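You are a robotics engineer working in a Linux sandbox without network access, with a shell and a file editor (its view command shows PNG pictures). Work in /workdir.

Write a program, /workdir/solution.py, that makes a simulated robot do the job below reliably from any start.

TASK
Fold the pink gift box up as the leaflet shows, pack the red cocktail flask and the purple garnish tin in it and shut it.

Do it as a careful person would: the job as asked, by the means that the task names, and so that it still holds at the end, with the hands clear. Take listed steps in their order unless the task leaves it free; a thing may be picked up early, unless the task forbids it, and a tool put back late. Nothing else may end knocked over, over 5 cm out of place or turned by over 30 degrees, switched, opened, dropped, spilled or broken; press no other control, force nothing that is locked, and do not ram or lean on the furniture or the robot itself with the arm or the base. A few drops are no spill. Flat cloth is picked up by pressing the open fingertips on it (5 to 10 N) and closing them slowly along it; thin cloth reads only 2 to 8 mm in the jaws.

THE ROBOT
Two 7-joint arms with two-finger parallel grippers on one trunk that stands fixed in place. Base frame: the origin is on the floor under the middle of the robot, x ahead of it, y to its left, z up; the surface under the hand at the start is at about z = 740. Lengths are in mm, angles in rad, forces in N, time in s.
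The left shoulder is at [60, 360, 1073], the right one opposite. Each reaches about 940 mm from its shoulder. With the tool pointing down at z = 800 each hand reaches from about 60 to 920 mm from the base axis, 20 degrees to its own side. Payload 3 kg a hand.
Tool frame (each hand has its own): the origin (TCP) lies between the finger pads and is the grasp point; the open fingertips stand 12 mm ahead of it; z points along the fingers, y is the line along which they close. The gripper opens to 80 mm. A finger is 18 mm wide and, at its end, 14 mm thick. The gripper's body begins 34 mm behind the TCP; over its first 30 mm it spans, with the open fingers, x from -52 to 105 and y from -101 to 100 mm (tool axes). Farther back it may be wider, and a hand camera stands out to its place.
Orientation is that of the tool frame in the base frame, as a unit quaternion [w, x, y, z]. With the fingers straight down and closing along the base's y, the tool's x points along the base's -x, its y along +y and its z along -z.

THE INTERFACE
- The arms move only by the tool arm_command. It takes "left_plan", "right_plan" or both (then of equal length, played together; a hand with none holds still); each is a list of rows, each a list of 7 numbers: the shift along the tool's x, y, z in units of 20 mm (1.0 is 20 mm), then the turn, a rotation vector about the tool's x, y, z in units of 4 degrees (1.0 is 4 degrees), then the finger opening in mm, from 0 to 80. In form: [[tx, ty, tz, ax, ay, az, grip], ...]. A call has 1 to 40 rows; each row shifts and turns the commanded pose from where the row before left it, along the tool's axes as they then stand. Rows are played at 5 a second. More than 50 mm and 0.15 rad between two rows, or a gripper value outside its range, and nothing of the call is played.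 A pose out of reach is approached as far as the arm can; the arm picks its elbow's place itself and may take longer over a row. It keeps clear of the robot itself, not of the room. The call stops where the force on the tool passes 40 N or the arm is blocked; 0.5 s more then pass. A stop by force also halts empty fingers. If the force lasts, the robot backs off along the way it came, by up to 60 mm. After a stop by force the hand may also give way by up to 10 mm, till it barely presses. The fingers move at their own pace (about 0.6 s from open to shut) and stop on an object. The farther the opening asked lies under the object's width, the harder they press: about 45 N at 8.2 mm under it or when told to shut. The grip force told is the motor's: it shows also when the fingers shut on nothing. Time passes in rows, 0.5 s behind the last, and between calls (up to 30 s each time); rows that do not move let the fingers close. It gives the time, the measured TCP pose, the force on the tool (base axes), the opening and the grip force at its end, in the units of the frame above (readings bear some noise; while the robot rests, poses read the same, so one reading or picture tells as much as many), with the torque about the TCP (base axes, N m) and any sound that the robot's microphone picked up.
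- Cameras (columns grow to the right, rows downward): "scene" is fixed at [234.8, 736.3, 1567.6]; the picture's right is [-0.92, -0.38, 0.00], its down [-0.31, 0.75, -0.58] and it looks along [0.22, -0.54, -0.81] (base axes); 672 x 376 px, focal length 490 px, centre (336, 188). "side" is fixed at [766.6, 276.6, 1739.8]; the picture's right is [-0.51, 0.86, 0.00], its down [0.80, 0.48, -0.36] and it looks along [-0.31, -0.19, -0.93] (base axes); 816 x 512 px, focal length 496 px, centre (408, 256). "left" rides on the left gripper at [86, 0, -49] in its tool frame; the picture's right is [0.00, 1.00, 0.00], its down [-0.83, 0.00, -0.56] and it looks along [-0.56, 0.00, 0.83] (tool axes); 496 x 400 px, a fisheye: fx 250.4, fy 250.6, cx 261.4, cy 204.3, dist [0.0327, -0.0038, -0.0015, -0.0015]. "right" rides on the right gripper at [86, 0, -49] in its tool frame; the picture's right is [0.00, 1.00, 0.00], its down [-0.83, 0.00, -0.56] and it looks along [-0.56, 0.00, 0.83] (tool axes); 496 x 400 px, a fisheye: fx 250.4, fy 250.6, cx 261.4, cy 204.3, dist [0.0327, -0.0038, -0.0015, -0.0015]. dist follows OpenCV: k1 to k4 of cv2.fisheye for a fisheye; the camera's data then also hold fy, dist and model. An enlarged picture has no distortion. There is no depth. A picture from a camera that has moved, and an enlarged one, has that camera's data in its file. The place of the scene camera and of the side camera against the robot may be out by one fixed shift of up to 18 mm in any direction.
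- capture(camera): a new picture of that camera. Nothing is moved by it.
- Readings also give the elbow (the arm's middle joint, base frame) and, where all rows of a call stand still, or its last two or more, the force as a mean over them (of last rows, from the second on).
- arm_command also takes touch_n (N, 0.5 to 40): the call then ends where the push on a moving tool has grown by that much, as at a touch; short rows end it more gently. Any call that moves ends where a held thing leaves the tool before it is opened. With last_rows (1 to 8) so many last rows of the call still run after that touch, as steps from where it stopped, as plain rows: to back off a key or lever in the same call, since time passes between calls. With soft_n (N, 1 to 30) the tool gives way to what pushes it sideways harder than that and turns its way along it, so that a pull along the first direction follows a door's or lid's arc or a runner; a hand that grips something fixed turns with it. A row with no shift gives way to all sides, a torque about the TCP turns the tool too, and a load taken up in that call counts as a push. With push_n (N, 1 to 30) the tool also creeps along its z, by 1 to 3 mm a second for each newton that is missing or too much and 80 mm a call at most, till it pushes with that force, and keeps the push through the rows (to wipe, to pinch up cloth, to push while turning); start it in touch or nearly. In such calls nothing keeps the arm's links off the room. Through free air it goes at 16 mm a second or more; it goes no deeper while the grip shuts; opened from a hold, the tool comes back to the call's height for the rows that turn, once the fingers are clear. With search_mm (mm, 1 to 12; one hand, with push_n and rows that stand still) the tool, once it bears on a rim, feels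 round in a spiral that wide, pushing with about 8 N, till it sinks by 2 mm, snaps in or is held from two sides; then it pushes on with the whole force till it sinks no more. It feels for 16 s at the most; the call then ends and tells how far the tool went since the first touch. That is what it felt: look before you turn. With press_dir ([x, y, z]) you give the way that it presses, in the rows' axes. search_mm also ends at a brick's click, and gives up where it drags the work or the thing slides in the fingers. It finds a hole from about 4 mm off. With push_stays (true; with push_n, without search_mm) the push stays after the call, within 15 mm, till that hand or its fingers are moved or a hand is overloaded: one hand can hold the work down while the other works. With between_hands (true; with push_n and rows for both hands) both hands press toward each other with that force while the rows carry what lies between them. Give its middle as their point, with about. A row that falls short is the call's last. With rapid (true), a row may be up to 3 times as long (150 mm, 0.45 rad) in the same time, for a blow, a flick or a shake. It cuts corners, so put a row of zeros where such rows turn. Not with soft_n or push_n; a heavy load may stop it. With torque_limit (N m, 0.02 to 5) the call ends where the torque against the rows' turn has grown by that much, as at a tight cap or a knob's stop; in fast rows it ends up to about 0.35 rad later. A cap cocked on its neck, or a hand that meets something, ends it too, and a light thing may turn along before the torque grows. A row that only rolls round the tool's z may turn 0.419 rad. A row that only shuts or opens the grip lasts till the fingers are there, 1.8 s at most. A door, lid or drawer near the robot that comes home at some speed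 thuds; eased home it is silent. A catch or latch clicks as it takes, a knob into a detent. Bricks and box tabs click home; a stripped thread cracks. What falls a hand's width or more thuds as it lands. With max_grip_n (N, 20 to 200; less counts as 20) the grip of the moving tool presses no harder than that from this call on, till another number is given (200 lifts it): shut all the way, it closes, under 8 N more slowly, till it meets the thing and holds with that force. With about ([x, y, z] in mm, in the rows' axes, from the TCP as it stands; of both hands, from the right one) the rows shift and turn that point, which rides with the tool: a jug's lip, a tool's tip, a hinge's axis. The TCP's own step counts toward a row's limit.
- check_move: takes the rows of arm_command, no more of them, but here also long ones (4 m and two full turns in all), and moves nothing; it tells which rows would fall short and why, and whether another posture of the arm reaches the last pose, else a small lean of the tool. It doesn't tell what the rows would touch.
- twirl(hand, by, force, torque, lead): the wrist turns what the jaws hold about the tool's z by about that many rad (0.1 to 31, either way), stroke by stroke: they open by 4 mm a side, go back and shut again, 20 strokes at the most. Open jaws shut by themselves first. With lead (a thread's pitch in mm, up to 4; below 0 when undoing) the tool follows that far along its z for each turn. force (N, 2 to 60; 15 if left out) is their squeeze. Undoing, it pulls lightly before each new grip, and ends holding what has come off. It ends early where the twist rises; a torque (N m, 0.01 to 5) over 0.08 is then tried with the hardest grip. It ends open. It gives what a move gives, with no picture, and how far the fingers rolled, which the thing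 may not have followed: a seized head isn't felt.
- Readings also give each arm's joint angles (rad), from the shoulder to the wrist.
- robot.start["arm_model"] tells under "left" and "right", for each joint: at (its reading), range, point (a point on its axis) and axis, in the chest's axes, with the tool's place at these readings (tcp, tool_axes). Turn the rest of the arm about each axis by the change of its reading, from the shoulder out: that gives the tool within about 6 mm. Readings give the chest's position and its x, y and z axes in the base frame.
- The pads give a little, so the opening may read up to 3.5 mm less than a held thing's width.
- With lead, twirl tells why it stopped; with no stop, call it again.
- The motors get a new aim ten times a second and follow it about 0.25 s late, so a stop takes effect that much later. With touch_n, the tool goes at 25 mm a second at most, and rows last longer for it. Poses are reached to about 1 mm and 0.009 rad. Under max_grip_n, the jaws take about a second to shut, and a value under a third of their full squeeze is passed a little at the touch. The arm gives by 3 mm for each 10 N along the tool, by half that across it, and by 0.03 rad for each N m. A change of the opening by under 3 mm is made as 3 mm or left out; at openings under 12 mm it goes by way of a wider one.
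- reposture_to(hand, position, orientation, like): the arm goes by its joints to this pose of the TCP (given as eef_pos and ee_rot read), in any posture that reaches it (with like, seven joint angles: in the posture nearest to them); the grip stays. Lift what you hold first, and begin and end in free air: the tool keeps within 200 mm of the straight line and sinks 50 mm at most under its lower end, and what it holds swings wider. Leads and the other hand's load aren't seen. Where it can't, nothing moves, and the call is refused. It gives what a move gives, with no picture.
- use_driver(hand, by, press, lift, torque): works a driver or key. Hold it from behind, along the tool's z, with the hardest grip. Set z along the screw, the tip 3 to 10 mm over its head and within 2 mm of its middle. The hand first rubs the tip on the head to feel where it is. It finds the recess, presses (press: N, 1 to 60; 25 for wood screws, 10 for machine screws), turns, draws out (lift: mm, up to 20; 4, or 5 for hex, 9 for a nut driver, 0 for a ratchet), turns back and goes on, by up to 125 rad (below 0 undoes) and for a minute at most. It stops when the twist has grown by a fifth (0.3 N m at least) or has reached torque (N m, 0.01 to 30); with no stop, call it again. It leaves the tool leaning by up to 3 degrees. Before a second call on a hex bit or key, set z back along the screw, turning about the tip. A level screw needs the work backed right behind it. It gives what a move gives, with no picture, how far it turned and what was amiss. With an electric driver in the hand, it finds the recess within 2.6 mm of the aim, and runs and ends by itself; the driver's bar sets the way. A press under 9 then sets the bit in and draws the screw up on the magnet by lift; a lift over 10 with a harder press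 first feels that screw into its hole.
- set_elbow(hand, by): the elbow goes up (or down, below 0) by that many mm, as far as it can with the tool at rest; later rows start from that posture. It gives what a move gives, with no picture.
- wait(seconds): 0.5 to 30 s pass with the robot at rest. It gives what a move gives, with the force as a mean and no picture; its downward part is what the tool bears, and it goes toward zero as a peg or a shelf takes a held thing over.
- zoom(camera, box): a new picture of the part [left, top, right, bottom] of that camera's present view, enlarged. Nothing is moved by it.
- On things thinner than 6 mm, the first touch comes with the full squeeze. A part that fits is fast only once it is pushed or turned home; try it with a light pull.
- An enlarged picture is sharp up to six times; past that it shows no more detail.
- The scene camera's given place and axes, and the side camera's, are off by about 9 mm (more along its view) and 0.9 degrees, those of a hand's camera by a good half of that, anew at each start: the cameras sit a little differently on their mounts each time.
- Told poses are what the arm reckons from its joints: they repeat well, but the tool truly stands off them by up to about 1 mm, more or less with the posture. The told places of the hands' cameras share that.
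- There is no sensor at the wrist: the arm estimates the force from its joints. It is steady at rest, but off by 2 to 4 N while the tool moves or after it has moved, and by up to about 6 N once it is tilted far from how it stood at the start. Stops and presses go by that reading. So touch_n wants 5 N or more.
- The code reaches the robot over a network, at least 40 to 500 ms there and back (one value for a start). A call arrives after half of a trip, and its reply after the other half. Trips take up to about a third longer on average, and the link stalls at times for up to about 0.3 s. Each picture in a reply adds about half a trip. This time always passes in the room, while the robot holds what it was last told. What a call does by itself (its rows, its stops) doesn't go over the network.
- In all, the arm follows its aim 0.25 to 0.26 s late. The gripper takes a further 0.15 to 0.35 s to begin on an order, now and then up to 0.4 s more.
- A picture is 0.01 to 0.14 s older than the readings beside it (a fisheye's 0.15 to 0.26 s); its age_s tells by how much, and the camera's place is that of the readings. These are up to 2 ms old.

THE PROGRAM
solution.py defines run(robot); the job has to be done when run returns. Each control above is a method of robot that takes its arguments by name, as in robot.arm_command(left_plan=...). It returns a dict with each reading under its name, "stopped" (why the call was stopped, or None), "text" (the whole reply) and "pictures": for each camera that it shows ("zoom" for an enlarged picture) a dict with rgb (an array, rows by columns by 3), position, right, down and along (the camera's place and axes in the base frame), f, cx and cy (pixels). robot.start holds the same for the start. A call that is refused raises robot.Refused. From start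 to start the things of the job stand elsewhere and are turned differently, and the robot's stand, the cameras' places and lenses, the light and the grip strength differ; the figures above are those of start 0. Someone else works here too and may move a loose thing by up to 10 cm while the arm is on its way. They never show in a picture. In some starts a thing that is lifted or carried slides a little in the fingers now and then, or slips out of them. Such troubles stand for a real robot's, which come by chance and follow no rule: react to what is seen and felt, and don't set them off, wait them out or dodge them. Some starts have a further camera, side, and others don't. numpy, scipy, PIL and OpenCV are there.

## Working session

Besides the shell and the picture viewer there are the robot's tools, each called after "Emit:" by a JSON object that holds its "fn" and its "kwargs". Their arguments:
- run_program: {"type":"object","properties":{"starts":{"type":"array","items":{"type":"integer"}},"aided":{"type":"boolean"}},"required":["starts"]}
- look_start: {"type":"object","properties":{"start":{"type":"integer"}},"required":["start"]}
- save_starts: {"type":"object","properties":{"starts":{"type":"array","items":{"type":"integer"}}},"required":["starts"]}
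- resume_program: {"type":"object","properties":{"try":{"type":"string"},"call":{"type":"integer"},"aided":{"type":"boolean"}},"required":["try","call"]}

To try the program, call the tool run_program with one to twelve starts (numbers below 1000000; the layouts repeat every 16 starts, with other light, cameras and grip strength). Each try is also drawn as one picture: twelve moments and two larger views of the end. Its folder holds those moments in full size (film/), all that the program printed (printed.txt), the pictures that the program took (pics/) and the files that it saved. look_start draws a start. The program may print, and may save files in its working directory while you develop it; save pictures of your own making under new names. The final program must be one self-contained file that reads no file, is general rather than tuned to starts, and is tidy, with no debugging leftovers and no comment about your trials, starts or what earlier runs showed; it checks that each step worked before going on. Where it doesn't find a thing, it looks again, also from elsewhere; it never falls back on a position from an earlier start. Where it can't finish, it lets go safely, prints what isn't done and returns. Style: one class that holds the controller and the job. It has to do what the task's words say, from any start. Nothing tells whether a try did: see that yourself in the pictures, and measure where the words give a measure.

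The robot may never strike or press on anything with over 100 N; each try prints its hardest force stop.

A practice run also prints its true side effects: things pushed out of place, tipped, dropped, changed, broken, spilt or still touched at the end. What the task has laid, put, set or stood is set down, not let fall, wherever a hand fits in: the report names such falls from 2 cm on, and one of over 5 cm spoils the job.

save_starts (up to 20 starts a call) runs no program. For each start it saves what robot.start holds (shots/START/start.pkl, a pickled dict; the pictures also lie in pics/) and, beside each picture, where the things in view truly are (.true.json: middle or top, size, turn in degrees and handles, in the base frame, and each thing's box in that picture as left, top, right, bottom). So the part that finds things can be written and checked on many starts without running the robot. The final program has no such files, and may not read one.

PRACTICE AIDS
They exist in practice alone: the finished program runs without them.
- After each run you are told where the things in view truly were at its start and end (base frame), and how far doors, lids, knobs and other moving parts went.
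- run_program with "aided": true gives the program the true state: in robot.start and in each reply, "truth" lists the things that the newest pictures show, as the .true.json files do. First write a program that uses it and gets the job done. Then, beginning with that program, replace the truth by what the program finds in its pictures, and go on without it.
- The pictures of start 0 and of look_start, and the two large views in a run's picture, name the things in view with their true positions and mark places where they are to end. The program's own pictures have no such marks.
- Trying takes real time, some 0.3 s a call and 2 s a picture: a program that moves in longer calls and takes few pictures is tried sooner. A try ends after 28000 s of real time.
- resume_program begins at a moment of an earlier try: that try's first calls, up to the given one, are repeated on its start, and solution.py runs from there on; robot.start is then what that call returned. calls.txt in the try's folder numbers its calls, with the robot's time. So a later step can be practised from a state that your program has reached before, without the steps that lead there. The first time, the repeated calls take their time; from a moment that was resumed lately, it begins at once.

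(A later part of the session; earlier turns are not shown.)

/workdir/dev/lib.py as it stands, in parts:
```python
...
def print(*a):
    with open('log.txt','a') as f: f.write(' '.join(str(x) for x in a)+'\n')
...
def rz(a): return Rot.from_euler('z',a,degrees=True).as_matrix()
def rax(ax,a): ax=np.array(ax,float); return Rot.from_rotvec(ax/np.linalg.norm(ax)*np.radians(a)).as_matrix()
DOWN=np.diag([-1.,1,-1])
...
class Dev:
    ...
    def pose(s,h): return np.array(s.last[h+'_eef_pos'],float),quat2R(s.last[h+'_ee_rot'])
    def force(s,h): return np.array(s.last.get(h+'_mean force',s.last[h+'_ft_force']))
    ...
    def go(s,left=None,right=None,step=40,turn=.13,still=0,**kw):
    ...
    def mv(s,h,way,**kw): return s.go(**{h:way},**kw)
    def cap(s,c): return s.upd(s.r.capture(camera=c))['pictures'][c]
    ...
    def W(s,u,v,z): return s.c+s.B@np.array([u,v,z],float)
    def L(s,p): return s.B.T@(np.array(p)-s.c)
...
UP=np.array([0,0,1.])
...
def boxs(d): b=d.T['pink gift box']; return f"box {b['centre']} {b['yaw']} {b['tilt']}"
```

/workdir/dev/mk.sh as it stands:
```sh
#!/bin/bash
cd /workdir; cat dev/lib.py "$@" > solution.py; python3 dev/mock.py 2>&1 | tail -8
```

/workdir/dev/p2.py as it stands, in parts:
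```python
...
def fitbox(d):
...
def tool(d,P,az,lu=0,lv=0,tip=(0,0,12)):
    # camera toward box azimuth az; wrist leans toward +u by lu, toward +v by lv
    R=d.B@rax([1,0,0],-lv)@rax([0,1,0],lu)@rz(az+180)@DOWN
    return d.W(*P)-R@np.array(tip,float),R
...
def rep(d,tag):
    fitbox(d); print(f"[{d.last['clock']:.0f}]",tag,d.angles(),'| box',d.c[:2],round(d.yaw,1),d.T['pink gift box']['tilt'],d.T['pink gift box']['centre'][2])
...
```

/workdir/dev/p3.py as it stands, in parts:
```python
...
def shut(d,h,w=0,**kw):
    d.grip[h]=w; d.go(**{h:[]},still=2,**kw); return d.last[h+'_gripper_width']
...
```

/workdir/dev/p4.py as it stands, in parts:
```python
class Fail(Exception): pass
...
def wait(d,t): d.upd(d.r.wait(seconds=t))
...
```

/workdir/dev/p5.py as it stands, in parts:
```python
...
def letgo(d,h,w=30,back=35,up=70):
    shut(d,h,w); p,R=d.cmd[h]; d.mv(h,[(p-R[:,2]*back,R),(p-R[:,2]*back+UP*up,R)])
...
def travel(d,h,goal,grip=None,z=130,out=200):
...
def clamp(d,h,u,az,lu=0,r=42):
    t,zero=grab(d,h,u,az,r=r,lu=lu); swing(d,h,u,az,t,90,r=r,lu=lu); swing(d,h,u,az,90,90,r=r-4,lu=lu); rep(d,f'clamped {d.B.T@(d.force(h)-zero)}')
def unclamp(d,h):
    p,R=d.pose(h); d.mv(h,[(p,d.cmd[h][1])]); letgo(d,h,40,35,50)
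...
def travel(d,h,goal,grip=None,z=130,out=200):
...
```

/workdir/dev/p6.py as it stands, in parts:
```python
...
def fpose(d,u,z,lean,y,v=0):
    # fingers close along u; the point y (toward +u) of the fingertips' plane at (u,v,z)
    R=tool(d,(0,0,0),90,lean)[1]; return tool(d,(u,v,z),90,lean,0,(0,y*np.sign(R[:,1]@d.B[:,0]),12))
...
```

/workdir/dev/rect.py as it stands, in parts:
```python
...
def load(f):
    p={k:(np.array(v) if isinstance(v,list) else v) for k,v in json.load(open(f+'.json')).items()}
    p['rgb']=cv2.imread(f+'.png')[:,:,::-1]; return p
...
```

```bash
cd /workdir; for f in e12 e13 e15 e16 e17 e18 e19; do echo "## $f"; cat dev/$f.py; done; cat dev/mock.py dev/last.sh dev/rect.py
```

```text
## e12
def s1(d):
    d.mv('left',[([450,380,1000],DOWN)])
    hold(d,'right',(-30,-52),0,-35)
    prise(d,'left','right side',(20,76.5),(0,1),53,90,(82,4))
    d.mv('left',[tool(d,(120,150,200),90)])
    leave(d,'right'); d.mv('right',[([450,-250,1000],DOWN)])
def s2(d):
    grab(d,'left',0,0)
    carry(d,'left',(550,190),90); rep(d,'carried')
    letgo(d,'left'); d.mv('left',[tool(d,(150,0,220),90)]); d.cap('left'); rep(d,'left')
def scan(d):
    for az,lu,lv,v0 in ((180,-12,0,56),(180,-5,0,56),(0,-12,0,56),(90,0,0,55),(90,-15,0,55),(90,0,6,55),(90,-15,6,55)):
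        o=''
        for u0 in (0,-20,-40):
            for uw in (10,30,45):
                Rw=[tool(d,(u0,v0,120),az,lu,lv),tool(d,(u0,v0,3),az,lu,lv)]
                for v,z in ((-135,0),(-100,35),(-86,35)):
                    o+=ok(d,right=Rw,left=[d.cmd['left']]*2+[tool(d,(uw+60,-140,100),90),tool(d,(uw,-135,0),90),tool(d,(uw,v,z),90)])
                o+=' '
            o+='| '
        print(az,lu,lv,o)
def run(robot):
    d=Dev(robot); d.cap('left'); rep(d,'start')
    try: s1(d); s2(d); scan(d)
    except Fail as e: print('FAIL',e)
## e13
def s3(d):
    hold(d,'right',(-25,50),0,-12,w=16)
    prise(d,'left','left side',(30,-76.5),(0,-1),53,90,(85,2),w=40,first=-1)
    d.mv('left',[tool(d,(150,-60,200),90)])
    leave(d,'right'); d.mv('right',[tool(d,(-80,130,160),90)]); d.cap('right'); rep(d,'both')
def s4(d):
    t,z=grab(d,'right',-40,180)
    swing(d,'right',-40,180,t,127); rep(d,'over'); wait(d,8)
    swing(d,'right',-40,180,127,90); rep(d,'back')
    swing(d,'right',-40,180,90,90,r=45); rep(d,'down'); d.st()
    sweep(d,'left','left side',(30,-76.5),(0,-1),90,135,8)
def s5(d):
    push_ear(d,'left','left front ear',1,-1,0)
    push_ear(d,'left','right front ear',1,1,0)
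def run(robot):
    d=Dev(robot); d.cap('left'); rep(d,'start')
    try: s3(d); s4(d); s5(d)
    except Fail as e: print('FAIL',e)
## e15
def run(robot):
    d=Dev(robot); d.grip['right']=0; d.cap('left'); rep(d,'start')
    try:
        unclamp(d,'right'); d.mv('right',[tool(d,(-200,60,140),180)]); d.cap('right'); rep(d,'free')
        clamp(d,'left',50,0,20)
        push_ear(d,'right',-1,-1); push_ear(d,'right',-1,1)
        unclamp(d,'left'); d.mv('left',[tool(d,(220,30,140),0)]); d.cap('left'); rep(d,'free')
        clamp(d,'right',-50,180,-20)
        push_ear(d,'left',1,-1); push_ear(d,'left',1,1); d.cap('left'); rep(d,'end')
    except Fail as e: print('FAIL',e)
## e16
def run(robot):
    d=Dev(robot); d.grip['right']=0; d.cap('left'); rep(d,'start'); d.cmd['right']=(d.cmd['right'][0]-UP*3,d.cmd['right'][1])
    d.mv('right',[]) if 0 else 0
    d.cmd['right']=d.pose('right')
    try:
        lift_strip(d); roll(d); leave(d,'left',100); d.cap('left'); rep(d,'end')
    except Fail as e: print('FAIL',e)
## e17
def run(robot):
    d=Dev(robot); d.grip['right']=0; d.cap('left'); rep(d,'start'); h='left'
    try:
        roll(d); leave(d,'left',100); d.cap('left'); rep(d,'end')
        unclamp(d,'right'); d.mv('left',[tool(d,(250,30,140),90)]); d.mv('right',[tool(d,(-30,0,130),180)]); d.cap('right'); wait(d,5); rep(d,'free')
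    except Fail as e: print('FAIL',e)
## e18
def snd(d): return [l for l in d.last['text'].split('\n') if 'sound' in l or 'click' in l]+[k for k in d.last if 'sound' in k]
def run(robot):
    d=Dev(robot); d.cap('left'); rep(d,'start'); h='left'
    try:
        d.mv('right',[tool(d,(-200,60,140),180)])
        travel(d,h,tool(d,(76,0,64),90),0); z0=d.force(h)
        for z in (56,53,50,47,44):
            d.mv(h,[tool(d,(76,0,z),90)],step=2,still=1); print(z,fr(d),d.B.T@(d.force(h)-z0),snd(d))
        d.mv(h,[tool(d,(76,0,100),90)]); print('off',fr(d)); wait(d,5); print('off',fr(d))
        d.mv(h,[tool(d,(40,0,70),90)]); d.zoom('left',[160,150,360,350]); print(d.last['text'])
    except Fail as e: print('FAIL',e)
## e19
def run(robot):
    d=Dev(robot); d.grip['right']=40; d.mv('left',[tool(d,(0,0,0),0)] if 0 else [(d.cmd['left'][0]+UP*60,d.cmd['left'][1])]); d.cap('right'); d.cap('scene'); rep(d,'start')
    try:
        d.mv('right',[tool(d,(-400,60,140),135)]); d.cap('right')
        hold(d,'left',(-178,50),180,35,w=0); d.cap('right')
        prise(d,'right','left lid wing',(-222,-72.3),(0,-1),44,90,158,7,first=1,slide=30,w2=80)
        d.mv('right',[tool(d,(-400,60,140),90)]); leave(d,'left',80); d.cap('right')
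        hold(d,'left',(-178,-50),180,35,w=0)
        prise(d,'right','right lid wing',(-222,72.3),(0,1),44,90,158,7,first=-1,slide=30,w2=80)
        d.mv('right',[tool(d,(-400,60,140),135)]); leave(d,'left',80); d.cap('right')
        hold(d,'left',(-178,0),180,35,w=60)
        prise(d,'right','lid flap',(-287.5,0),(-1,0),43.8,180,90,3,w=50)
        d.mv('right',[tool(d,(-380,0,140),180)]); leave(d,'left',120); d.cap('right'); rep(d,'end')
    except Fail as e: print('FAIL',e)
# kinematic stand-in to catch slips in solution.py before a real try
import sys,pickle,json,runpy,os,numpy as np
from scipy.spatial.transform import Rotation as Rot
s=sys.argv[1] if len(sys.argv)>1 else '5'
class R:
    class Refused(Exception): pass
    def __init__(m):
        m.start=pickle.load(open(f'/workdir/shots/{s}/start.pkl','rb')); T={}
        for k in (0,3,7,10,s):
          for c in ('left','right','scene','side'):
            for t in json.load(open(f'/workdir/shots/{k}/pics/000_{c}.true.json'))['things']: T[t['name']]=t
        m.start['truth']=list(T.values()); m.s=dict(m.start); m.s['text']=''; m.s['stopped']=None; m.n=0
    def arm_command(m,left_plan=None,right_plan=None,**k):
        m.s=dict(m.s); m.n+=1
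        for h,p in (('left',left_plan),('right',right_plan)):
            if p is None: continue
            assert 1<=len(p)<=40,len(p)
            x=np.array(m.s[h+'_eef_pos']); q=m.s[h+'_ee_rot']; M=Rot.from_quat([*q[1:],q[0]]).as_matrix()
            for r in p:
                assert np.linalg.norm(r[:3])*20<=50 and np.radians(np.linalg.norm(r[3:6])*4)<=.15 and 0<=r[6]<=80,r
                x=x+M@np.array(r[:3])*20; M=M@Rot.from_rotvec(np.radians(np.array(r[3:6])*4)).as_matrix()
            q=Rot.from_matrix(M).as_quat(); m.s[h+'_eef_pos']=list(x); m.s[h+'_ee_rot']=[q[3],*q[:3]]; m.s[h+'_gripper_width']=r[6]
        m.s['clock']+=len(left_plan or right_plan)*.2+.7
        return m.s
    def zoom(m,camera,box): return {**m.s,'pictures':{'zoom':m.start['pictures']['scene']}}
    def __getattr__(m,n): return lambda **k: m.s
os.makedirs('/tmp/mock',exist_ok=True); os.chdir('/tmp/mock'); open('log.txt','w')
r=R(); runpy.run_path('/workdir/solution.py')['run'](r); print('mock ok',r.n,round(r.s['clock']))
#!/bin/bash
d=$(ls -d /workdir/runs/* | sort -V | tail -1); echo $d; cat $d/log.txt
import sys,json; sys.path.insert(0,'/workdir/dev')
from lib import *
def load(f):
    p={k:(np.array(v) if isinstance(v,list) else v) for k,v in json.load(open(f+'.json')).items()}
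    p['rgb']=cv2.imread(f+'.png')[:,:,::-1]; return p
def rect(p,c,yaw,u0,u1,v0,v1,z,s=4):
    u,v=np.meshgrid(np.arange(u0,u1,1/s),np.arange(v1,v0,-1/s))
    P=np.stack([u.ravel(),v.ravel(),0*u.ravel()],-1)@rz(yaw).T+[c[0],c[1],z]
    q=project(p,P).reshape(*u.shape,2).astype(np.float32)
    im=cv2.remap(np.ascontiguousarray(p['rgb'][:,:,::-1]),q[...,0]-.5,q[...,1]-.5,cv2.INTER_CUBIC)
    for x in range(int(np.ceil(u0/20))*20,u1,20):
        cv2.line(im,(int((x-u0)*s),0),(int((x-u0)*s),im.shape[0]),(0,200,0),1); cv2.putText(im,str(x),(int((x-u0)*s)+2,12),0,.4,(0,255,255),1)
    for y in range(int(np.ceil(v0/20))*20,v1,20):
        cv2.line(im,(0,int((v1-y)*s)),(im.shape[1],int((v1-y)*s)),(0,200,0),1); cv2.putText(im,str(y),(2,int((v1-y)*s)-2),0,.4,(0,255,255),1)
    return im
if __name__=='__main__':
    a=rect(load('runs/003_start5/pics/004_zoom'),(588,75),81.7,-345,-110,-140,140,743)
    b=rect(load('runs/003_start5/pics/008_zoom'),(588,75),81.7,-150,160,-140,140,743)
    cv2.imwrite('dev/a.png',a); cv2.imwrite('dev/b.png',b)
    cv2.imwrite('dev/c.png',rect(load('runs/002_start6/pics/007_zoom'),(531,234),72.8,40,210,-140,140,743))
```

```bash
cd /workdir; ls runs/036_start10 runs/036_start10/film runs/036_start10/pics | head -80; cat runs/036_start10/log.txt; tail -5 runs/036_start10/calls.txt
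```

```text
runs/036_start10:
calls.txt
film
film.png
log.txt
pics
printed.txt
solution.py

runs/036_start10/film:
00_286s.png
01_301s.png
02_301s.png
03_311s.png
04_328s.png
05_348s.png
06_348s.png
07_367s.png
08_387s.png
09_408s.png
10_408s.png
11_416s.png

runs/036_start10/pics:
189_zoom.json
189_zoom.png
191_right.json
191_right.png
192_scene.json
192_scene.png
194_right.json
194_right.png
200_right.json
200_right.png
213_right.json
213_right.png
231_right.json
231_right.png
248_right.json
248_right.png
[311] start bw=-0 fw=90 iw=86 lbe=78 lfe=90 ls=90 l=0 lf=0 rbe=86 rfe=90 rlw=0 rs=90 wt=93 | box [557.2 183.4] 89.4 0 742.0
   press 6 [-1.4  0.7 14.5] [-0.7 -0.6  6.5] [557.0, 183.0, 742.0]
   press 11.2 [-2.7  2.2 27.1] [-1.3 -1.6 11.6] [557.0, 183.0, 742.0]
left lid wing table 0.6 [-1.6  3.3  3.4] edge [43.3  1.8] [  0.1 -11.   -1.5]
    48.4 [29.  28.9] [-2.4 -6.2  2.4] [559.0, 183.0, 742.0]
   top 158 got 152.0 [0.8 0.4 4.6] rest 90.5 box [561.0, 181.0, 742.0] 178.0 0
   press 6 [-3.1 -1.2 12.3] [-0.1 -1.7  6.7] [561.0, 181.0, 742.0]
   press 12.4 [-3.8  0.9 25.5] [-1.  -3.2 12.9] [561.0, 181.0, 742.0]
right lid wing table -2.0 [-1.   1.2 -1.2] edge [42.8 -2.6] [-1.3 10.9  1.4]
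    50.1 [27.  26.7] [ 1.3  5.3 -0.8] [561.0, 182.0, 742.0]
   top 158 got 151.7 [0.7 0.1 5. ] rest 90.2 box [557.0, 180.0, 742.0] -180.0 0
   press 6 [-0.7  0.6 11. ] [ 0.4 -2.1  6.7] [556.0, 181.0, 742.0]
   press 13.0 [-3.3  1.1 27.4] [-0.6 -3.7 13.6] [556.0, 181.0, 742.0]
lid flap table 0.4 [-1.   0.   3.7] edge [43.9  0.5] [-11.3   2.2   1.1]
    49.0 [28.7 28.6] [-9.2  2.   6.5] [556.0, 182.0, 742.0]
   top 90 got 88.1 [-2.1 -1.2  0.2] rest 48.5 box [556.0, 182.0, 742.0] -180.0 0
[416] end bw=-0 fw=90 iw=86 lbe=82 lfe=90 llw=85 ls=90 l=0 lf=48 rbe=86 rfe=90 rlw=90 rs=90 wt=93 | box [556.4 182.4] 90.2 0 742.0
197 411.4 s wait
198 413.6 s arm_command
199 414.6 s arm_command
200 416.2 s arm_command
201 416.4 s capture
```

View /workdir/start0/pics/000_scene.png

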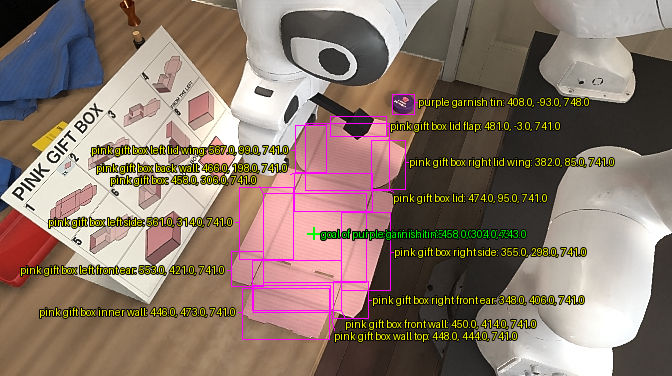

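View /workdir/runs/036_start10/film.png

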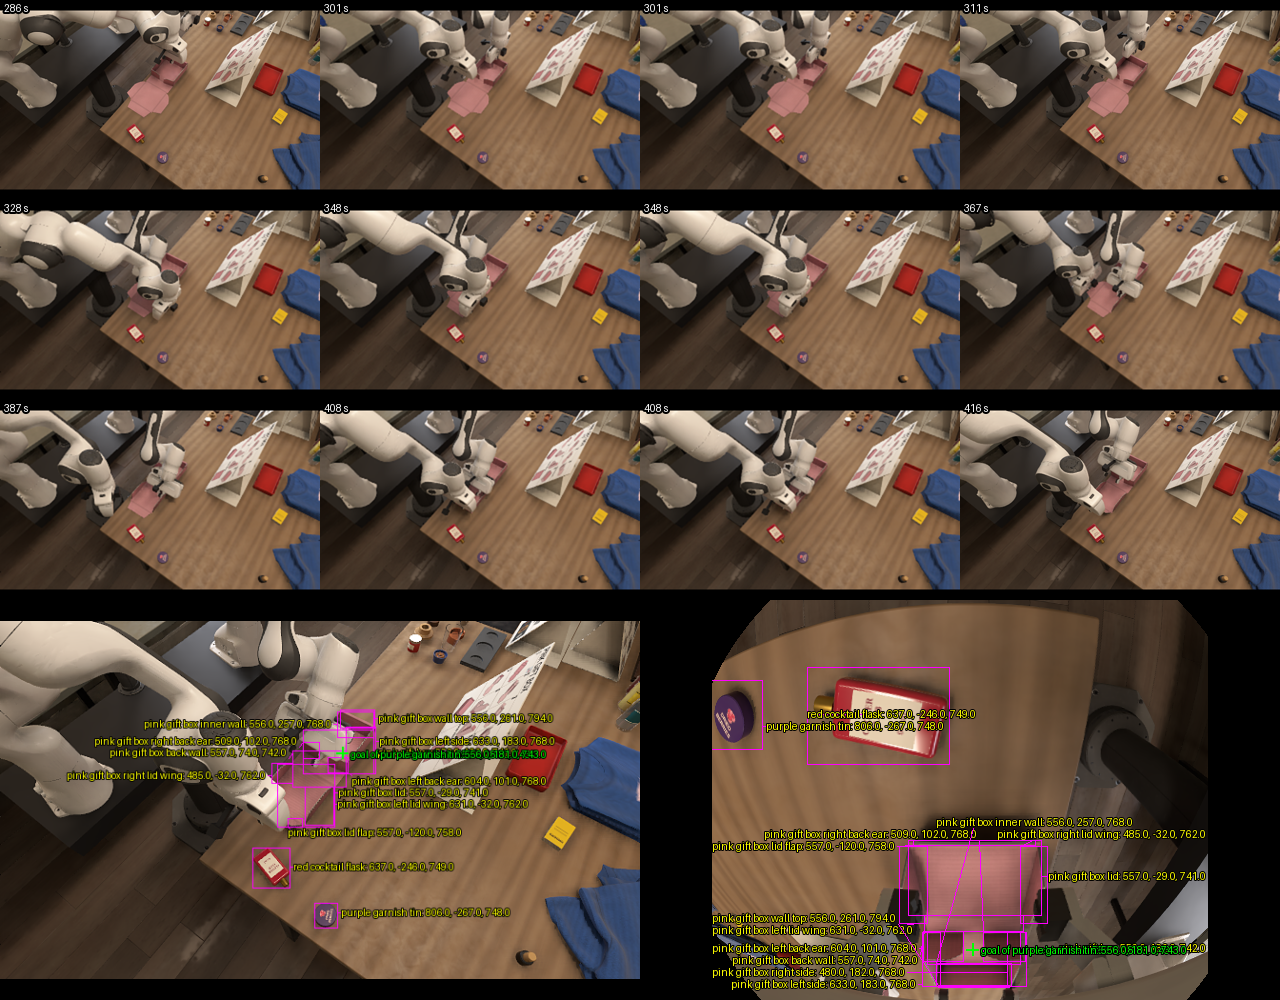

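```bash
cd /workdir; python3 -c "
import json
for c in ('right','scene','side'):
    try:
        t=json.load(open(f'shots/10/pics/000_{c}.true.json'))
    except Exception as e: print(e); continue
    for x in t['things']:
        if 'box' not in x['name'] or x['name']=='pink gift box': print(c,x)
    print([k for k in t])
"; grep -c . runs/036_start10/printed.txt; cat runs/036_start10/printed.txt | head -30
```

```text
right {'name': 'pink gift box', 'centre': [651.0, 149.0, 741.0], 'size': [153.0, 163.0, 3.0], 'yaw': -165.0, 'tilt': 0, 'foot_top_z': [740.0, 743.0], 'box': [414, 99, 500, 203]}
right {'name': 'red cocktail flask', 'centre': [637.0, -246.0, 749.0], 'size': [52.0, 110.0, 18.0], 'yaw': -106.0, 'tilt': 0, 'foot_top_z': [740.0, 758.0], 'box': [223, 103, 273, 178]}
right {'name': 'purple garnish tin', 'centre': [806.0, -267.0, 748.0], 'size': [52.0, 52.0, 17.0], 'yaw': 112.0, 'tilt': 0, 'foot_top_z': [740.0, 757.0], 'box': [222, 218, 251, 246]}
['time_s', 'things']
scene {'name': 'pink gift box', 'centre': [651.0, 149.0, 741.0], 'size': [153.0, 163.0, 3.0], 'yaw': -165.0, 'tilt': 0, 'foot_top_z': [740.0, 743.0], 'box': [343, 124, 411, 183]}
scene {'name': 'red cocktail flask', 'centre': [637.0, -246.0, 749.0], 'size': [52.0, 110.0, 18.0], 'yaw': -106.0, 'tilt': 0, 'foot_top_z': [740.0, 758.0], 'box': [265, 238, 304, 280]}
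scene {'name': 'purple garnish tin', 'centre': [806.0, -267.0, 748.0], 'size': [52.0, 52.0, 17.0], 'yaw': 112.0, 'tilt': 0, 'foot_top_z': [740.0, 757.0], 'box': [330, 296, 354, 322]}
['time_s', 'things']
side {'name': 'pink gift box', 'centre': [651.0, 149.0, 741.0], 'size': [153.0, 163.0, 3.0], 'yaw': -165.0, 'tilt': 0, 'foot_top_z': [740.0, 743.0], 'box': [353, 227, 434, 297]}
side {'name': 'red cocktail flask', 'centre': [637.0, -246.0, 749.0], 'size': [52.0, 110.0, 18.0], 'yaw': -106.0, 'tilt': 0, 'foot_top_z': [740.0, 758.0], 'box': [559, 316, 583, 346]}
side {'name': 'purple garnish tin', 'centre': [806.0, -267.0, 748.0], 'size': [52.0, 52.0, 17.0], 'yaw': 112.0, 'tilt': 0, 'foot_top_z': [740.0, 757.0]}
['time_s', 'things']
0
```

```bash
cd /workdir
cat > dev/p8.py <<'E'
def bk(d): return ' '.join(f"{k}={d.T[n]['now']:.0f}" for k,n in (('bw','back wall'),('lid','lid'),('flap','lid flap'),('lw','left lid wing'),('rw','right lid wing'),('lbe','left back ear'),('rbe','right back ear')))+' '+boxs(d)
def raise_back(d,h='right',dwell=6):
    fitbox(d); lean=-30
    def at(a,gap=0,drop=15):
        t=np.radians(a); C=np.array([-81.5-207.4*np.cos(t),1.5+207.4*np.sin(t)]); l=np.radians(-lean)
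        up=np.array([-np.sin(l),np.cos(l)]); n=np.array([np.cos(l),np.sin(l)])
        P=C-up*drop-n*gap
        return tool(d,(P[0],0,P[1]),0,lean,0,(8.8,0,12))
    travel(d,h,at(0,16,-22),30)
    for a,gap,drop in ((0,6,-18),(6,4,-14),(15,2,0),(30,0,12),(50,0,15),(70,0,15),(85,0,15),(93,0,15)):
        d.mv(h,[at(a,gap,drop)],step=12,still=1); print(a,bk(d),d.B.T@d.force(h))
    wait(d,dwell)
    d.mv(h,[at(a) for a in (80,65,50,40)],step=20,still=1); print('rest',bk(d))
    p,R=d.cmd[h]; d.mv(h,[(p-d.B[:,0]*30+UP*80,R)])
def pack(d,name,at,az,h='right'):
    t=d.T[name]; c=np.array(t['centre'],float); yaw=t['yaw'] if 'flask' in name else 90
    yaw=(yaw%180); R=rz(yaw-90)@DOWN; p=np.array([c[0],c[1],740+8.7+12])
    travel(d,h,(p+UP*40,R),76,z=220); z0=d.force(h); d.mv(h,[(p,R)],step=15,still=1); w=shut(d,h,40)
    d.mv(h,[(p+UP*60,R)],still=2); print(name,'w',w,d.last[h+'_gripper_width'],d.last[h+'_finger_force'],d.force(h)-z0,d.T[name]['centre'],d.T[name]['tilt'])
    fitbox(d); g=tool(d,(*at,11.5),az)
    travel(d,h,(g[0]+UP*70,g[1]),z=230); d.mv(h,[(g[0]+UP*5,g[1])],step=15,still=1); z0=d.force(h)
    for dz in (2,0,-1): d.mv(h,[(g[0]+UP*dz,g[1])],step=1.5,still=1); print(dz,d.force(h)-z0,d.T[name]['centre'])
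    shut(d,h,59); d.mv(h,[(g[0]+UP*70,g[1])],step=15); d.cap(h); print(d.L(d.T[name]['centre']),d.T[name]['yaw'],d.T[name]['tilt'],bk(d))
E
cat > dev/e20.py <<'E'
def run(robot):
    d=Dev(robot); d.cap('scene'); rep(d,'start')
    try:
        clamp(d,'left',50,0,20)
        raise_back(d)
        unclamp(d,'left'); d.mv('left',[tool(d,(300,30,160),0)]); d.cap('scene'); rep(d,'free')
        pack(d,'red cocktail flask',(20,0),270)
        pack(d,'purple garnish tin',(-40,0),0)
        travel(d,'right',tool(d,(-300,0,260),90),0); d.cap('right'); d.cap('left'); rep(d,'end')
    except Fail as e: print('FAIL',e)
E
dev/mk.sh dev/p2.py dev/p3.py dev/p4.py dev/p5.py dev/p6.py dev/p7.py dev/p8.py dev/e20.py
```

```text
mock ok 43 90
```

```bash
cd /workdir; sed -i 's/(20,0),270/(20,0),90/' dev/e20.py; dev/mk.sh dev/p2.py dev/p3.py dev/p4.py dev/p5.py dev/p6.py dev/p7.py dev/p8.py dev/e20.py
```

```text
mock ok 43 88
```

Emit:
{"fn": "resume_program", "kwargs": {"try": "036_start10", "call": 201, "aided": true}}

```text
start 10: the program ran to its end; ended at 515 s after 57 calls; force stops 0; side effects: none; picture: runs/037_start10/film.png
truly, at the start (base frame, mm): pink gift box middle [651.0, 149.0, 741.0], turned -165.0 degrees; red cocktail flask middle [637.0, -246.0, 749.0], turned -106.0 degrees; pink gift box inside top [651.0, 147.0, 743.0], turned -165.0 degrees; purple garnish tin middle [806.0, -267.0, 748.0], turned 112.0 degrees; pink gift box right front ear middle [524.0, 226.0, 741.0], turned to -0.0 degrees (shut 90.0, open 0.0); pink gift box wall top middle [615.0, 282.0, 741.0], turned to -0.0 degrees (shut 90.0, open 0.0); pink gift box front wall middle [623.0, 253.0, 741.0], turned to -0.0 degrees (shut 90.0, open 0.0); pink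 gift box inner wall middle [607.0, 311.0, 741.0], turned to -0.0 degrees (shut 90.0, open 0.0); pink gift box right side middle [551.0, 122.0, 741.0], turned to -0.0 degrees (shut 90.0, open 0.0); pink gift box left front ear middle [723.0, 279.0, 741.0], turned to -0.0 degrees (shut 90.0, open 0.0); pink gift box right lid wing middle [617.0, -82.0, 741.0], turned to 0.0 degrees (shut 90.0, open 0.0); pink gift box lid flap middle [731.0, -150.0, 741.0], turned to 0.0 degrees (shut 90.0, open 0.0); pink gift box left side middle [751.0, 176.0, 741.0], turned to -0.0 degrees (shut 90.0, open 0.0); pink gift box right back ear middle [579.0, 18.0, 741.0], turned to 0.0 degrees (shut 90.0, open 0.0); pink gift box lid middle [706.0, -55.0, 741.0], turned to 0.0 degrees (shut 90.0, open 0.0); pink gift box back wall middle [679.0, 44.0, 741.0], turned to -0.0 degrees (shut 90.0, open 0.0)
truly, at the end (base frame, mm): pink gift box middle [558.0, 182.0, 741.0], turned -180.0 degrees; red cocktail flask middle [557.0, 201.0, 752.0], turned -89.0 degrees; pink gift box inside top [558.0, 180.0, 743.0], turned -180.0 degrees; purple garnish tin middle [558.0, 140.0, 751.0], turned 23.0 degrees; pink gift box wall top middle [557.0, 260.0, 794.0], turned to 92.7 degrees (shut 90.0, open 0.0); pink gift box front wall middle [557.0, 263.0, 768.0], turned to 89.5 degrees (shut 90.0, open 0.0); pink gift box lid flap middle [560.0, -127.0, 748.0], turned to 18.0 degrees (shut 90.0, open 0.0); pink gift box right front ear middle [510.0, 260.0, 768.0], turned to 89.6 degrees (shut 90.0, open 0.0); pink gift box inner wall middle [558.0, 256.0, 768.0], turned to 86.6 degrees (shut 90.0, open 0.0); pink gift box right lid wing middle [487.0, -33.0, 762.0], turned to 90.1 degrees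 (shut 90.0, open 0.0); pink gift box left lid wing middle [633.0, -33.0, 762.0], turned to 85.3 degrees (shut 90.0, open 0.0); red oak chip tin middle [545.0, 720.0, 763.0], turned -90.0 degrees; pink gift box lid middle [559.0, -30.0, 742.0], turned to -0.0 degrees (shut 90.0, open 0.0); blue almond dish middle [650.0, 715.0, 754.0], turned -90.0 degrees; pink gift box left back ear middle [606.0, 100.0, 768.0], turned to 82.3 degrees (shut 90.0, open 0.0); pink gift box back wall middle [559.0, 73.0, 742.0], turned to 0.0 degrees (shut 90.0, open 0.0)
truly, parts that move: pink gift box right front ear turns from 90 (shut) to 0 (open) degrees: -0 at the start, -0 to 89.6 on the way, 89.6 at the end; pink gift box wall top turns from 90 (shut) to 0 (open) degrees: -0 at the start, -0 to 92.8 on the way, 92.7 at the end; pink gift box front wall turns from 90 (shut) to 0 (open) degrees: -0 at the start, -0 to 89.5 on the way, 89.5 at the end; pink gift box inner wall turns from 90 (shut) to 0 (open) degrees: -0 at the start, -0 to 86.6 on the way, 86.6 at the end; pink gift box right side turns from 90 (shut) to 0 (open) degrees: -0 at the start, -0 to 90.1 on the way, 89.8 at the end; pink gift box left front ear turns from 90 (shut) to 0 (open) degrees: -0 at the start, -0 to -0 on the way, -0 at the end; pink gift box right lid wing turns from 90 (shut) to 0 (open) degrees: 0 at the start, -0.2 to 152.4 on the way, 90.1 at the end; pink gift box lid flap turns from 90 (shut) to 0 (open) degrees: 0 at the start, 0 to 88.1 on the way, 18 at the end
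```

```bash
cd /workdir; dev/last.sh
```

```text
/workdir/runs/037_start10
[416] start bw=-0 fw=90 iw=86 lbe=82 llw=85 ls=90 l=0 lf=48 rbe=86 rlw=90 rs=90 wt=93 | box [556.4 182.4] 90.2 0 742.0
grab 89.5 2.6 35.0 [-0.4 -0.3 -0.1] box [556.0, 182.0, 742.0] -180.0 0
[427] clamped [ 2.1  2.3 10.9] bw=0 fw=90 iw=86 lbe=82 llw=85 ls=90 l=0 lf=48 rbe=86 rfe=90 rlw=90 rs=90 wt=93 | box [556.5 182.6] 90.2 0 741.0
0 bw=0 lid=-0 flap=4 lw=85 rw=90 lbe=82 rbe=86 box [558.0, 185.0, 741.0] -179.0 0 [1.3 1.4 0.4]
6 bw=0 lid=-0 flap=18 lw=85 rw=90 lbe=82 rbe=86 box [558.0, 184.0, 742.0] -180.0 0 [ 0.5  0.8 -1.7]
15 bw=0 lid=-0 flap=18 lw=85 rw=90 lbe=82 rbe=86 box [558.0, 184.0, 742.0] -180.0 0 [0.  1.4 0.1]
30 bw=0 lid=-0 flap=18 lw=85 rw=90 lbe=82 rbe=86 box [558.0, 183.0, 742.0] -180.0 0 [ 1.   2.1 -0.8]
50 bw=0 lid=-0 flap=18 lw=85 rw=90 lbe=82 rbe=86 box [558.0, 183.0, 742.0] -180.0 0 [ 1.5  1.1 -1.4]
70 bw=0 lid=-0 flap=18 lw=85 rw=90 lbe=82 rbe=86 box [558.0, 183.0, 742.0] -180.0 0 [ 0.7  1.3 -1.7]
85 bw=-0 lid=-0 flap=18 lw=85 rw=90 lbe=82 rbe=86 box [558.0, 183.0, 742.0] -180.0 0 [ 1.   0.8 -0.5]
93 bw=0 lid=-0 flap=18 lw=85 rw=90 lbe=82 rbe=86 box [558.0, 183.0, 742.0] -180.0 0 [ 0.9  1.8 -1.1]
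rest bw=-0 lid=-0 flap=18 lw=85 rw=90 lbe=82 rbe=86 box [557.0, 183.0, 742.0] -180.0 0
[465] free bw=-0 fw=90 iw=87 lbe=82 llw=85 ls=90 l=0 lf=18 rbe=86 rfe=90 rlw=90 rs=90 wt=93 | box [557.7 181.6] 90.5 0 742.0
red cocktail flask w 51.5 51.5 35.0 [0.4 0.1 0.5] [636.0, -247.0, 809.0] 0
2 [-0.3  0.7 -0.6] [557.0, 201.0, 752.0]
0 [0.2 0.8 2.4] [557.0, 201.0, 752.0]
-1 [-0.7 -0.6  4.7] [557.0, 201.0, 752.0]
[19.4  0.5 12. ] -89.0 0 bw=0 lid=-0 flap=18 lw=85 rw=90 lbe=82 rbe=86 box [558.0, 182.0, 741.0] -180.0 0
purple garnish tin w 50.6 50.6 34.9 [-0.6 -0.5 -0. ] [806.0, -268.0, 809.0] 0
2 [-0.1  0.8  0.1] [559.0, 140.0, 752.0]
0 [0.6 0.  2.8] [559.0, 140.0, 751.0]
-1 [-0.2 -0.7  5.3] [559.0, 140.0, 751.0]
[-41.6   0.   11. ] 23.0 0 bw=0 lid=-0 flap=18 lw=85 rw=90 lbe=82 rbe=86 box [558.0, 182.0, 741.0] -180.0 0
[514] end bw=0 fw=90 iw=87 lbe=82 llw=85 ls=90 l=-0 lf=18 rbe=86 rfe=90 rlw=90 rs=90 wt=93 | box [557.7 181.6] 90.5 0 741.0
```

```bash
cd /workdir; python3 - <<'E'
s=open('dev/p8.py').read()
s=s.replace("travel(d,h,at(0,16,-22),30)","p,R=at(0,16,-22); travel(d,h,(p-d.B[:,0]*22,R),30)")
s+='''
def lidpose(d,b,ur=None,lam=25,s=138):
    t,l=np.radians([b,lam]); k=np.array([np.cos(l),np.sin(l)]); n=np.array([-np.sin(t),np.cos(t)]); C=np.array([-81.,54.5])+1.4*n
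    if ur is None: P=C+s*np.array([np.cos(t),np.sin(t)])-94.3*k
    else: P=np.array([ur,C[1]+max(-((ur-C[0]+m*k[0])*n[0])/n[1]-m*k[1] for m in (80,94.3))])
    return fpose(d,*P,-lam,-40)
def close(d,h='right',g='left'):
    clamp(d,g,50,0,20); fitbox(d)
    def back(a,gap=0):
        t=np.radians(a); P=np.array([-81.5-207.4*np.cos(t),1.5+207.4*np.sin(t)])-15*np.array([-.24,.97])-(gap+0)*np.array([.97,.24])
        return fpose(d,*P,-25,54.3)
    a0=d.T['back wall']['now']; p,R=back(a0-8); travel(d,h,(p-d.B[:,0]*15,R),80,z=280)
    d.mv(h,[back(a) for a in np.linspace(a0-8,78,5)]+[lidpose(d,90)],step=15,still=1); print('up',bk(d),d.B.T@d.force(h))
    for b in (80,68): d.mv(h,[lidpose(d,b)],step=10,still=1); print(b,bk(d),d.B.T@d.force(h),d.B.T@d.force(g))
    p,R=d.pose(g); d.mv(g,[(p,d.cmd[g][1])]); shut(d,g,30); p,R=d.cmd[g]; d.mv(g,[(p-R[:,2]*35,R),tool(d,(220,20,130),0,25)]); d.grip[g]=0; d.cap(g); print('free',bk(d))
    for b in (55,50,45,38,30,24): d.mv(h,[lidpose(d,b,-89)],step=8,still=1); print(b,bk(d),d.B.T@d.force(h))
    fitbox(d)
    d.mv(h,[lidpose(d,20,-89,27.5),lidpose(d,20,-82.9,27.5)],step=4,still=1); print(20,bk(d),d.B.T@d.force(h)); d.cap(g)
def tuck(d,h='right',g='left'):
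    t=np.radians(20); F=np.array([-81.5+153*np.cos(t),54.5+153*np.sin(t)])
    def at(phi,r,gap=0):
        a=np.radians(20-phi); P=F+r*np.array([np.cos(a),np.sin(a)])+(1.4+gap)*np.array([-np.sin(a),np.cos(a)])
        return tool(d,(P[0],0,P[1]),0,25,0,(-8.8,0,12))
    d.mv(g,[at(35,34,25),at(40,34,4)],step=15)
    for phi,r in ((60,36),(75,35),(88,34),(100,33)): d.mv(g,[at(phi,r)],step=5,still=1); print('flap',phi,bk(d),d.B.T@d.force(h),d.B.T@d.force(g))
    d.cap(g)
    for b,uz in ((16,(69,72)),(12,(70,68)),(9,(71,66))):
        d.go(**{h:[lidpose(d,b,-82.9,b+7.5)],g:[tool(d,(uz[0],0,uz[1]),0,25,0,(-8.8,0,12))]},step=4,turn=.03,still=1); print('lower',b,bk(d),d.B.T@d.force(h),d.B.T@d.force(g))
    d.mv(g,[tool(d,(100,0,80),0,25),tool(d,(160,0,120),0,25)],step=12); print('off',bk(d))
    for b in (5,2,0,-1.5): d.mv(h,[lidpose(d,b,-82.9,b+7.5)],step=3,turn=.02,still=1); print('shut',b,bk(d),d.B.T@d.force(h))
    wait(d,8); p,R=d.cmd[h]; d.mv(h,[(p+UP*10-d.B[:,0]*5,R),(p+UP*100-d.B[:,0]*20,R)],step=8); d.cap(g); print('free',bk(d))
    for k in range(3): wait(d,10); print('wait',bk(d))
'''
open('dev/p8.py','w').write(s)
s=open('dev/e20.py').read()
s=s.replace("rep(d,'end')","rep(d,'end'); close(d); tuck(d)")
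open('dev/e20.py','w').write(s)
E
dev/mk.sh dev/p2.py dev/p3.py dev/p4.py dev/p5.py dev/p6.py dev/p7.py dev/p8.py dev/e20.py
```

```text
mock ok 76 149
```

Emit:
{"fn": "resume_program", "kwargs": {"try": "036_start10", "call": 201, "aided": true}}

```text
start 10: the program ran to its end; ended at 527 s after 65 calls; force stops 1, the hardest at 40 N; side effects: gift box right side is still touched; gift box flap is still touched; picture: runs/038_start10/film.png
truly, at the start (base frame, mm): pink gift box middle [651.0, 149.0, 741.0], turned -165.0 degrees; red cocktail flask middle [637.0, -246.0, 749.0], turned -106.0 degrees; pink gift box inside top [651.0, 147.0, 743.0], turned -165.0 degrees; purple garnish tin middle [806.0, -267.0, 748.0], turned 112.0 degrees; pink gift box right front ear middle [524.0, 226.0, 741.0], turned to -0.0 degrees (shut 90.0, open 0.0); pink gift box wall top middle [615.0, 282.0, 741.0], turned to -0.0 degrees (shut 90.0, open 0.0); pink gift box front wall middle [623.0, 253.0, 741.0], turned to -0.0 degrees (shut 90.0, open 0.0); pink gift box inner wall middle [607.0, 311.0, 741.0], turned to -0.0 degrees (shut 90.0, open 0.0); pink gift box right side middle [551.0, 122.0, 741.0], turned to -0.0 degrees (shut 90.0, open 0.0); pink gift box left front ear middle [723.0, 279.0, 741.0], turned to -0.0 degrees (shut 90.0, open 0.0); pink gift box right lid wing middle [617.0, -82.0, 741.0], turned to 0.0 degrees (shut 90.0, open 0.0); pink gift box lid flap middle [731.0, -150.0, 741.0], turned to 0.0 degrees (shut 90.0, open 0.0); pink gift box left side middle [751.0, 176.0, 741.0], turned to -0.0 degrees (shut 90.0, open 0.0); pink gift box right back ear middle [579.0, 18.0, 741.0], turned to 0.0 degrees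 (shut 90.0, open 0.0); pink gift box lid middle [706.0, -55.0, 741.0], turned to 0.0 degrees (shut 90.0, open 0.0); pink gift box back wall middle [679.0, 44.0, 741.0], turned to -0.0 degrees (shut 90.0, open 0.0)
truly, at the end (base frame, mm): pink gift box middle [559.0, 184.0, 742.0], turned -180.0 degrees; red cocktail flask middle [560.0, 203.0, 752.0], turned -89.0 degrees; pink gift box inside top [559.0, 182.0, 743.0], turned -180.0 degrees; purple garnish tin middle [560.0, 142.0, 752.0], turned 23.0 degrees; pink gift box right side middle [483.0, 183.0, 768.0], turned to 90.1 degrees (shut 90.0, open 0.0); pink gift box inner wall middle [559.0, 258.0, 768.0], turned to 86.6 degrees (shut 90.0, open 0.0); pink gift box wall top middle [559.0, 262.0, 794.0], turned to 92.6 degrees (shut 90.0, open 0.0); pink gift box front wall middle [559.0, 266.0, 768.0], turned to 89.5 degrees (shut 90.0, open 0.0); pink gift box lid flap middle [562.0, -95.0, 823.0], turned to 57.6 degrees (shut 90.0, open 0.0); pink gift box right back ear middle [513.0, 103.0, 768.0], turned to 86.1 degrees (shut 90.0, open 0.0); pink gift box lid middle [561.0, -21.0, 772.0], turned to 23.1 degrees (shut 90.0, open 0.0); pink gift box left side middle [636.0, 184.0, 768.0], turned to 89.5 degrees (shut 90.0, open 0.0); pink gift box right lid wing middle [489.0, -17.0, 792.0], turned to 90.1 degrees (shut 90.0, open 0.0); pink gift box left lid wing middle [635.0, -16.0, 792.0], turned to 85.3 degrees (shut 90.0, open 0.0); pink gift box back wall middle [560.0, 76.0, 742.0], turned to -0.0 degrees (shut 90.0, open 0.0); pink gift box left back ear middle [608.0, 102.0, 768.0], turned to 82.3 degrees (shut 90.0, open 0.0)
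truly, parts that move: pink gift box right front ear turns from 90 (shut) to 0 (open) degrees: -0 at the start, -0 to 89.6 on the way, 89.6 at the end; pink gift box wall top turns from 90 (shut) to 0 (open) degrees: -0 at the start, -0 to 92.7 on the way, 92.6 at the end; pink gift box front wall turns from 90 (shut) to 0 (open) degrees: -0 at the start, -0 to 89.5 on the way, 89.5 at the end; pink gift box inner wall turns from 90 (shut) to 0 (open) degrees: -0 at the start, -0 to 86.6 on the way, 86.6 at the end; pink gift box right side turns from 90 (shut) to 0 (open) degrees: -0 at the start, -0 to 90.1 on the way, 90.1 at the end; pink gift box left front ear turns from 90 (shut) to 0 (open) degrees: -0 at the start, -0 to -0 on the way, -0 at the end; pink gift box right lid wing turns from 90 (shut) to 0 (open) degrees: 0 at the start, 0 to 90.2 on the way, 90.1 at the end; pink gift box lid flap turns from 90 (shut) to 0 (open) degrees: 0 at the start, 0 to 103.1 on the way, 57.6 at the end
```

```bash
cd /workdir; dev/last.sh
```

```text
/workdir/runs/038_start10
[416] start bw=-0 fw=90 iw=86 lbe=82 llw=85 ls=90 l=0 lf=48 rbe=86 rlw=90 rs=90 wt=93 | box [556.4 182.4] 90.2 0 742.0
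grab 89.5 2.6 35.0 [-0.2 -0.2 -0.1] box [557.0, 183.0, 742.0] -180.0 0
[427] clamped [ 2.4  2.4 10.5] bw=0 fw=90 iw=86 lbe=82 llw=85 ls=90 l=0 lf=48 rbe=86 rfe=90 rlw=90 rs=90 wt=93 | box [557.4 182.7] 90.3 0 741.0
0 bw=0 lid=0 flap=52 lw=85 rw=90 lbe=82 rbe=86 box [558.0, 183.0, 742.0] -179.0 0 [-0.3  0.1 -1.5]
6 bw=2 lid=3 flap=55 lw=85 rw=90 lbe=82 rbe=86 box [558.0, 183.0, 742.0] -179.0 0 [ 0.3  1.1 -1.3]
15 bw=4 lid=7 flap=79 lw=85 rw=90 lbe=82 rbe=86 box [558.0, 183.0, 742.0] -179.0 0 [-2.2  0.  -0.7]
30 bw=9 lid=17 flap=103 lw=85 rw=90 lbe=82 rbe=86 box [558.0, 183.0, 741.0] -179.0 0 [-1.7  0.4  0.5]
50 bw=8 lid=46 flap=84 lw=85 rw=90 lbe=82 rbe=86 box [558.0, 183.0, 742.0] -179.0 0 [-1.2  0.9  0.2]
70 bw=10 lid=64 flap=67 lw=85 rw=90 lbe=82 rbe=86 box [558.0, 183.0, 742.0] -179.0 0 [1.1 1.7 0.2]
85 bw=10 lid=75 flap=66 lw=85 rw=90 lbe=82 rbe=86 box [558.0, 183.0, 742.0] -179.0 0 [-0.1  1.   0.6]
93 bw=0 lid=25 flap=66 lw=85 rw=90 lbe=82 rbe=86 box [558.0, 183.0, 742.0] -179.0 0 [ 1.9 -0.  -1. ]
rest bw=0 lid=25 flap=56 lw=85 rw=90 lbe=82 rbe=86 box [558.0, 183.0, 742.0] -180.0 0
[465] free bw=-0 fw=90 iw=86 lbe=82 llw=85 ls=90 l=25 lf=56 rbe=86 rfe=90 rlw=90 rs=90 wt=93 | box [558.7 183.4] 90.5 0 742.0
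red cocktail flask w 51.5 51.5 35.0 [-0.3  1.  -1.3] [636.0, -247.0, 809.0] 0
2 [-0.1  0.2 -0.6] [559.0, 202.0, 752.0]
0 [-1.   0.5  2.5] [560.0, 202.0, 752.0]
-1 [0.3 1.4 4.2] [559.0, 202.0, 752.0]
[18.6 -0.5 12. ] -89.0 0 bw=-0 lid=25 flap=56 lw=85 rw=90 lbe=82 rbe=86 box [559.0, 183.0, 741.0] -180.0 0
purple garnish tin w 50.6 50.6 35.0 [-0.   0.1 -0.3] [806.0, -268.0, 809.0] 0
2 [-0.1  0.4  0.4] [559.0, 141.0, 752.0]
0 [-0.7 -0.7  4.5] [559.0, 142.0, 752.0]
-1 [-1.4 -1.3  6.4] [559.0, 142.0, 751.0]
[-41.4   0.1  11. ] 22.0 0 bw=0 lid=25 flap=56 lw=85 rw=90 lbe=82 rbe=86 box [559.0, 183.0, 741.0] -180.0 0
[515] end bw=0 fw=90 iw=86 lbe=82 llw=85 ls=90 l=25 lf=56 rbe=86 rfe=90 rlw=90 rs=90 wt=93 | box [558.7 183.4] 90.5 0 741.0
grab 90.0 2.6 34.8 [0.1 0.1 0.2] box [559.0, 183.0, 741.0] -180.0 0
[524] clamped [ 1.2  2.8 12.6] bw=0 fw=90 iw=87 lbe=82 llw=85 ls=90 l=25 lf=56 rbe=86 rfe=90 rlw=90 rs=90 wt=93 | box [559.4 183.4] 90.4 0 741.0
  STOP stopped in row 14 (right hand): the force on the tool passed its limit at 40 N (the readings are from after the stop); the commanded pose is now the measured one
FAIL stopped in row 14 (right hand): the force on the tool passed its limit at 40 N (the readings are from after the stop); the commanded pose is now the measured one
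```

```bash
cd /workdir; cat >> dev/p8.py <<'E'
def lift_lid(d,h='right',top=45):
    fitbox(d); p,R=tool(d,(-222,72.3,34),0,-20,0,(0,0,0)); A=d.W(-81.5,0,1.5)
    def at(a): Q=rax(d.B[:,1],a); return A+Q@(p-A),Q@R
    travel(d,h,(p+UP*35,R),30); d.mv(h,[(p,R)],still=1); print('wing',shut(d,h))
    d.mv(h,[at(a) for a in np.linspace(0,top,10)],still=1); print('lifted',bk(d),d.B.T@d.force(h)); wait(d,2)
    d.mv(h,[at(a) for a in np.linspace(top,25,4)]); letgo(d,h,30,45,30); print('rest',bk(d))
def raise_back(d,h='right',dwell=6):
    fitbox(d); lean=-30; a0=d.T['back wall']['now']
    if a0<12: raise Fail('back')
    def at(a,gap=0,drop=15):
        t=np.radians(a); C=np.array([-81.5-207.4*np.cos(t),1.5+207.4*np.sin(t)]); l=np.radians(-lean)
        up=np.array([-np.sin(l),np.cos(l)]); n=np.array([np.cos(l),np.sin(l)])
        P=C-up*drop-n*gap
        return tool(d,(P[0],0,P[1]),0,lean,0,(8.8,0,12))
    p,R=at(a0,10,22); travel(d,h,(p-d.B[:,0]*25,R),30,z=200)
    for a,drop in ((a0,22),(40,18),(55,15),(70,15),(85,15),(93,15)):
        d.mv(h,[at(a,0,drop)],step=12,still=1); print(a,bk(d),d.B.T@d.force(h))
    wait(d,dwell)
    d.mv(h,[at(a) for a in (80,65,50,40)],step=20,still=1); print('rest',bk(d))
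    p,R=d.cmd[h]; d.mv(h,[(p-d.B[:,0]*30+UP*80,R)])
    if d.T['back wall']['now']<35: raise Fail('back')
E
sed -i 's/        raise_back(d)/        lift_lid(d); raise_back(d)/' dev/e20.py
dev/mk.sh dev/p2.py dev/p3.py dev/p4.py dev/p5.py dev/p6.py dev/p7.py dev/p8.py dev/e20.py
```

```text
mock ok 12 23
```

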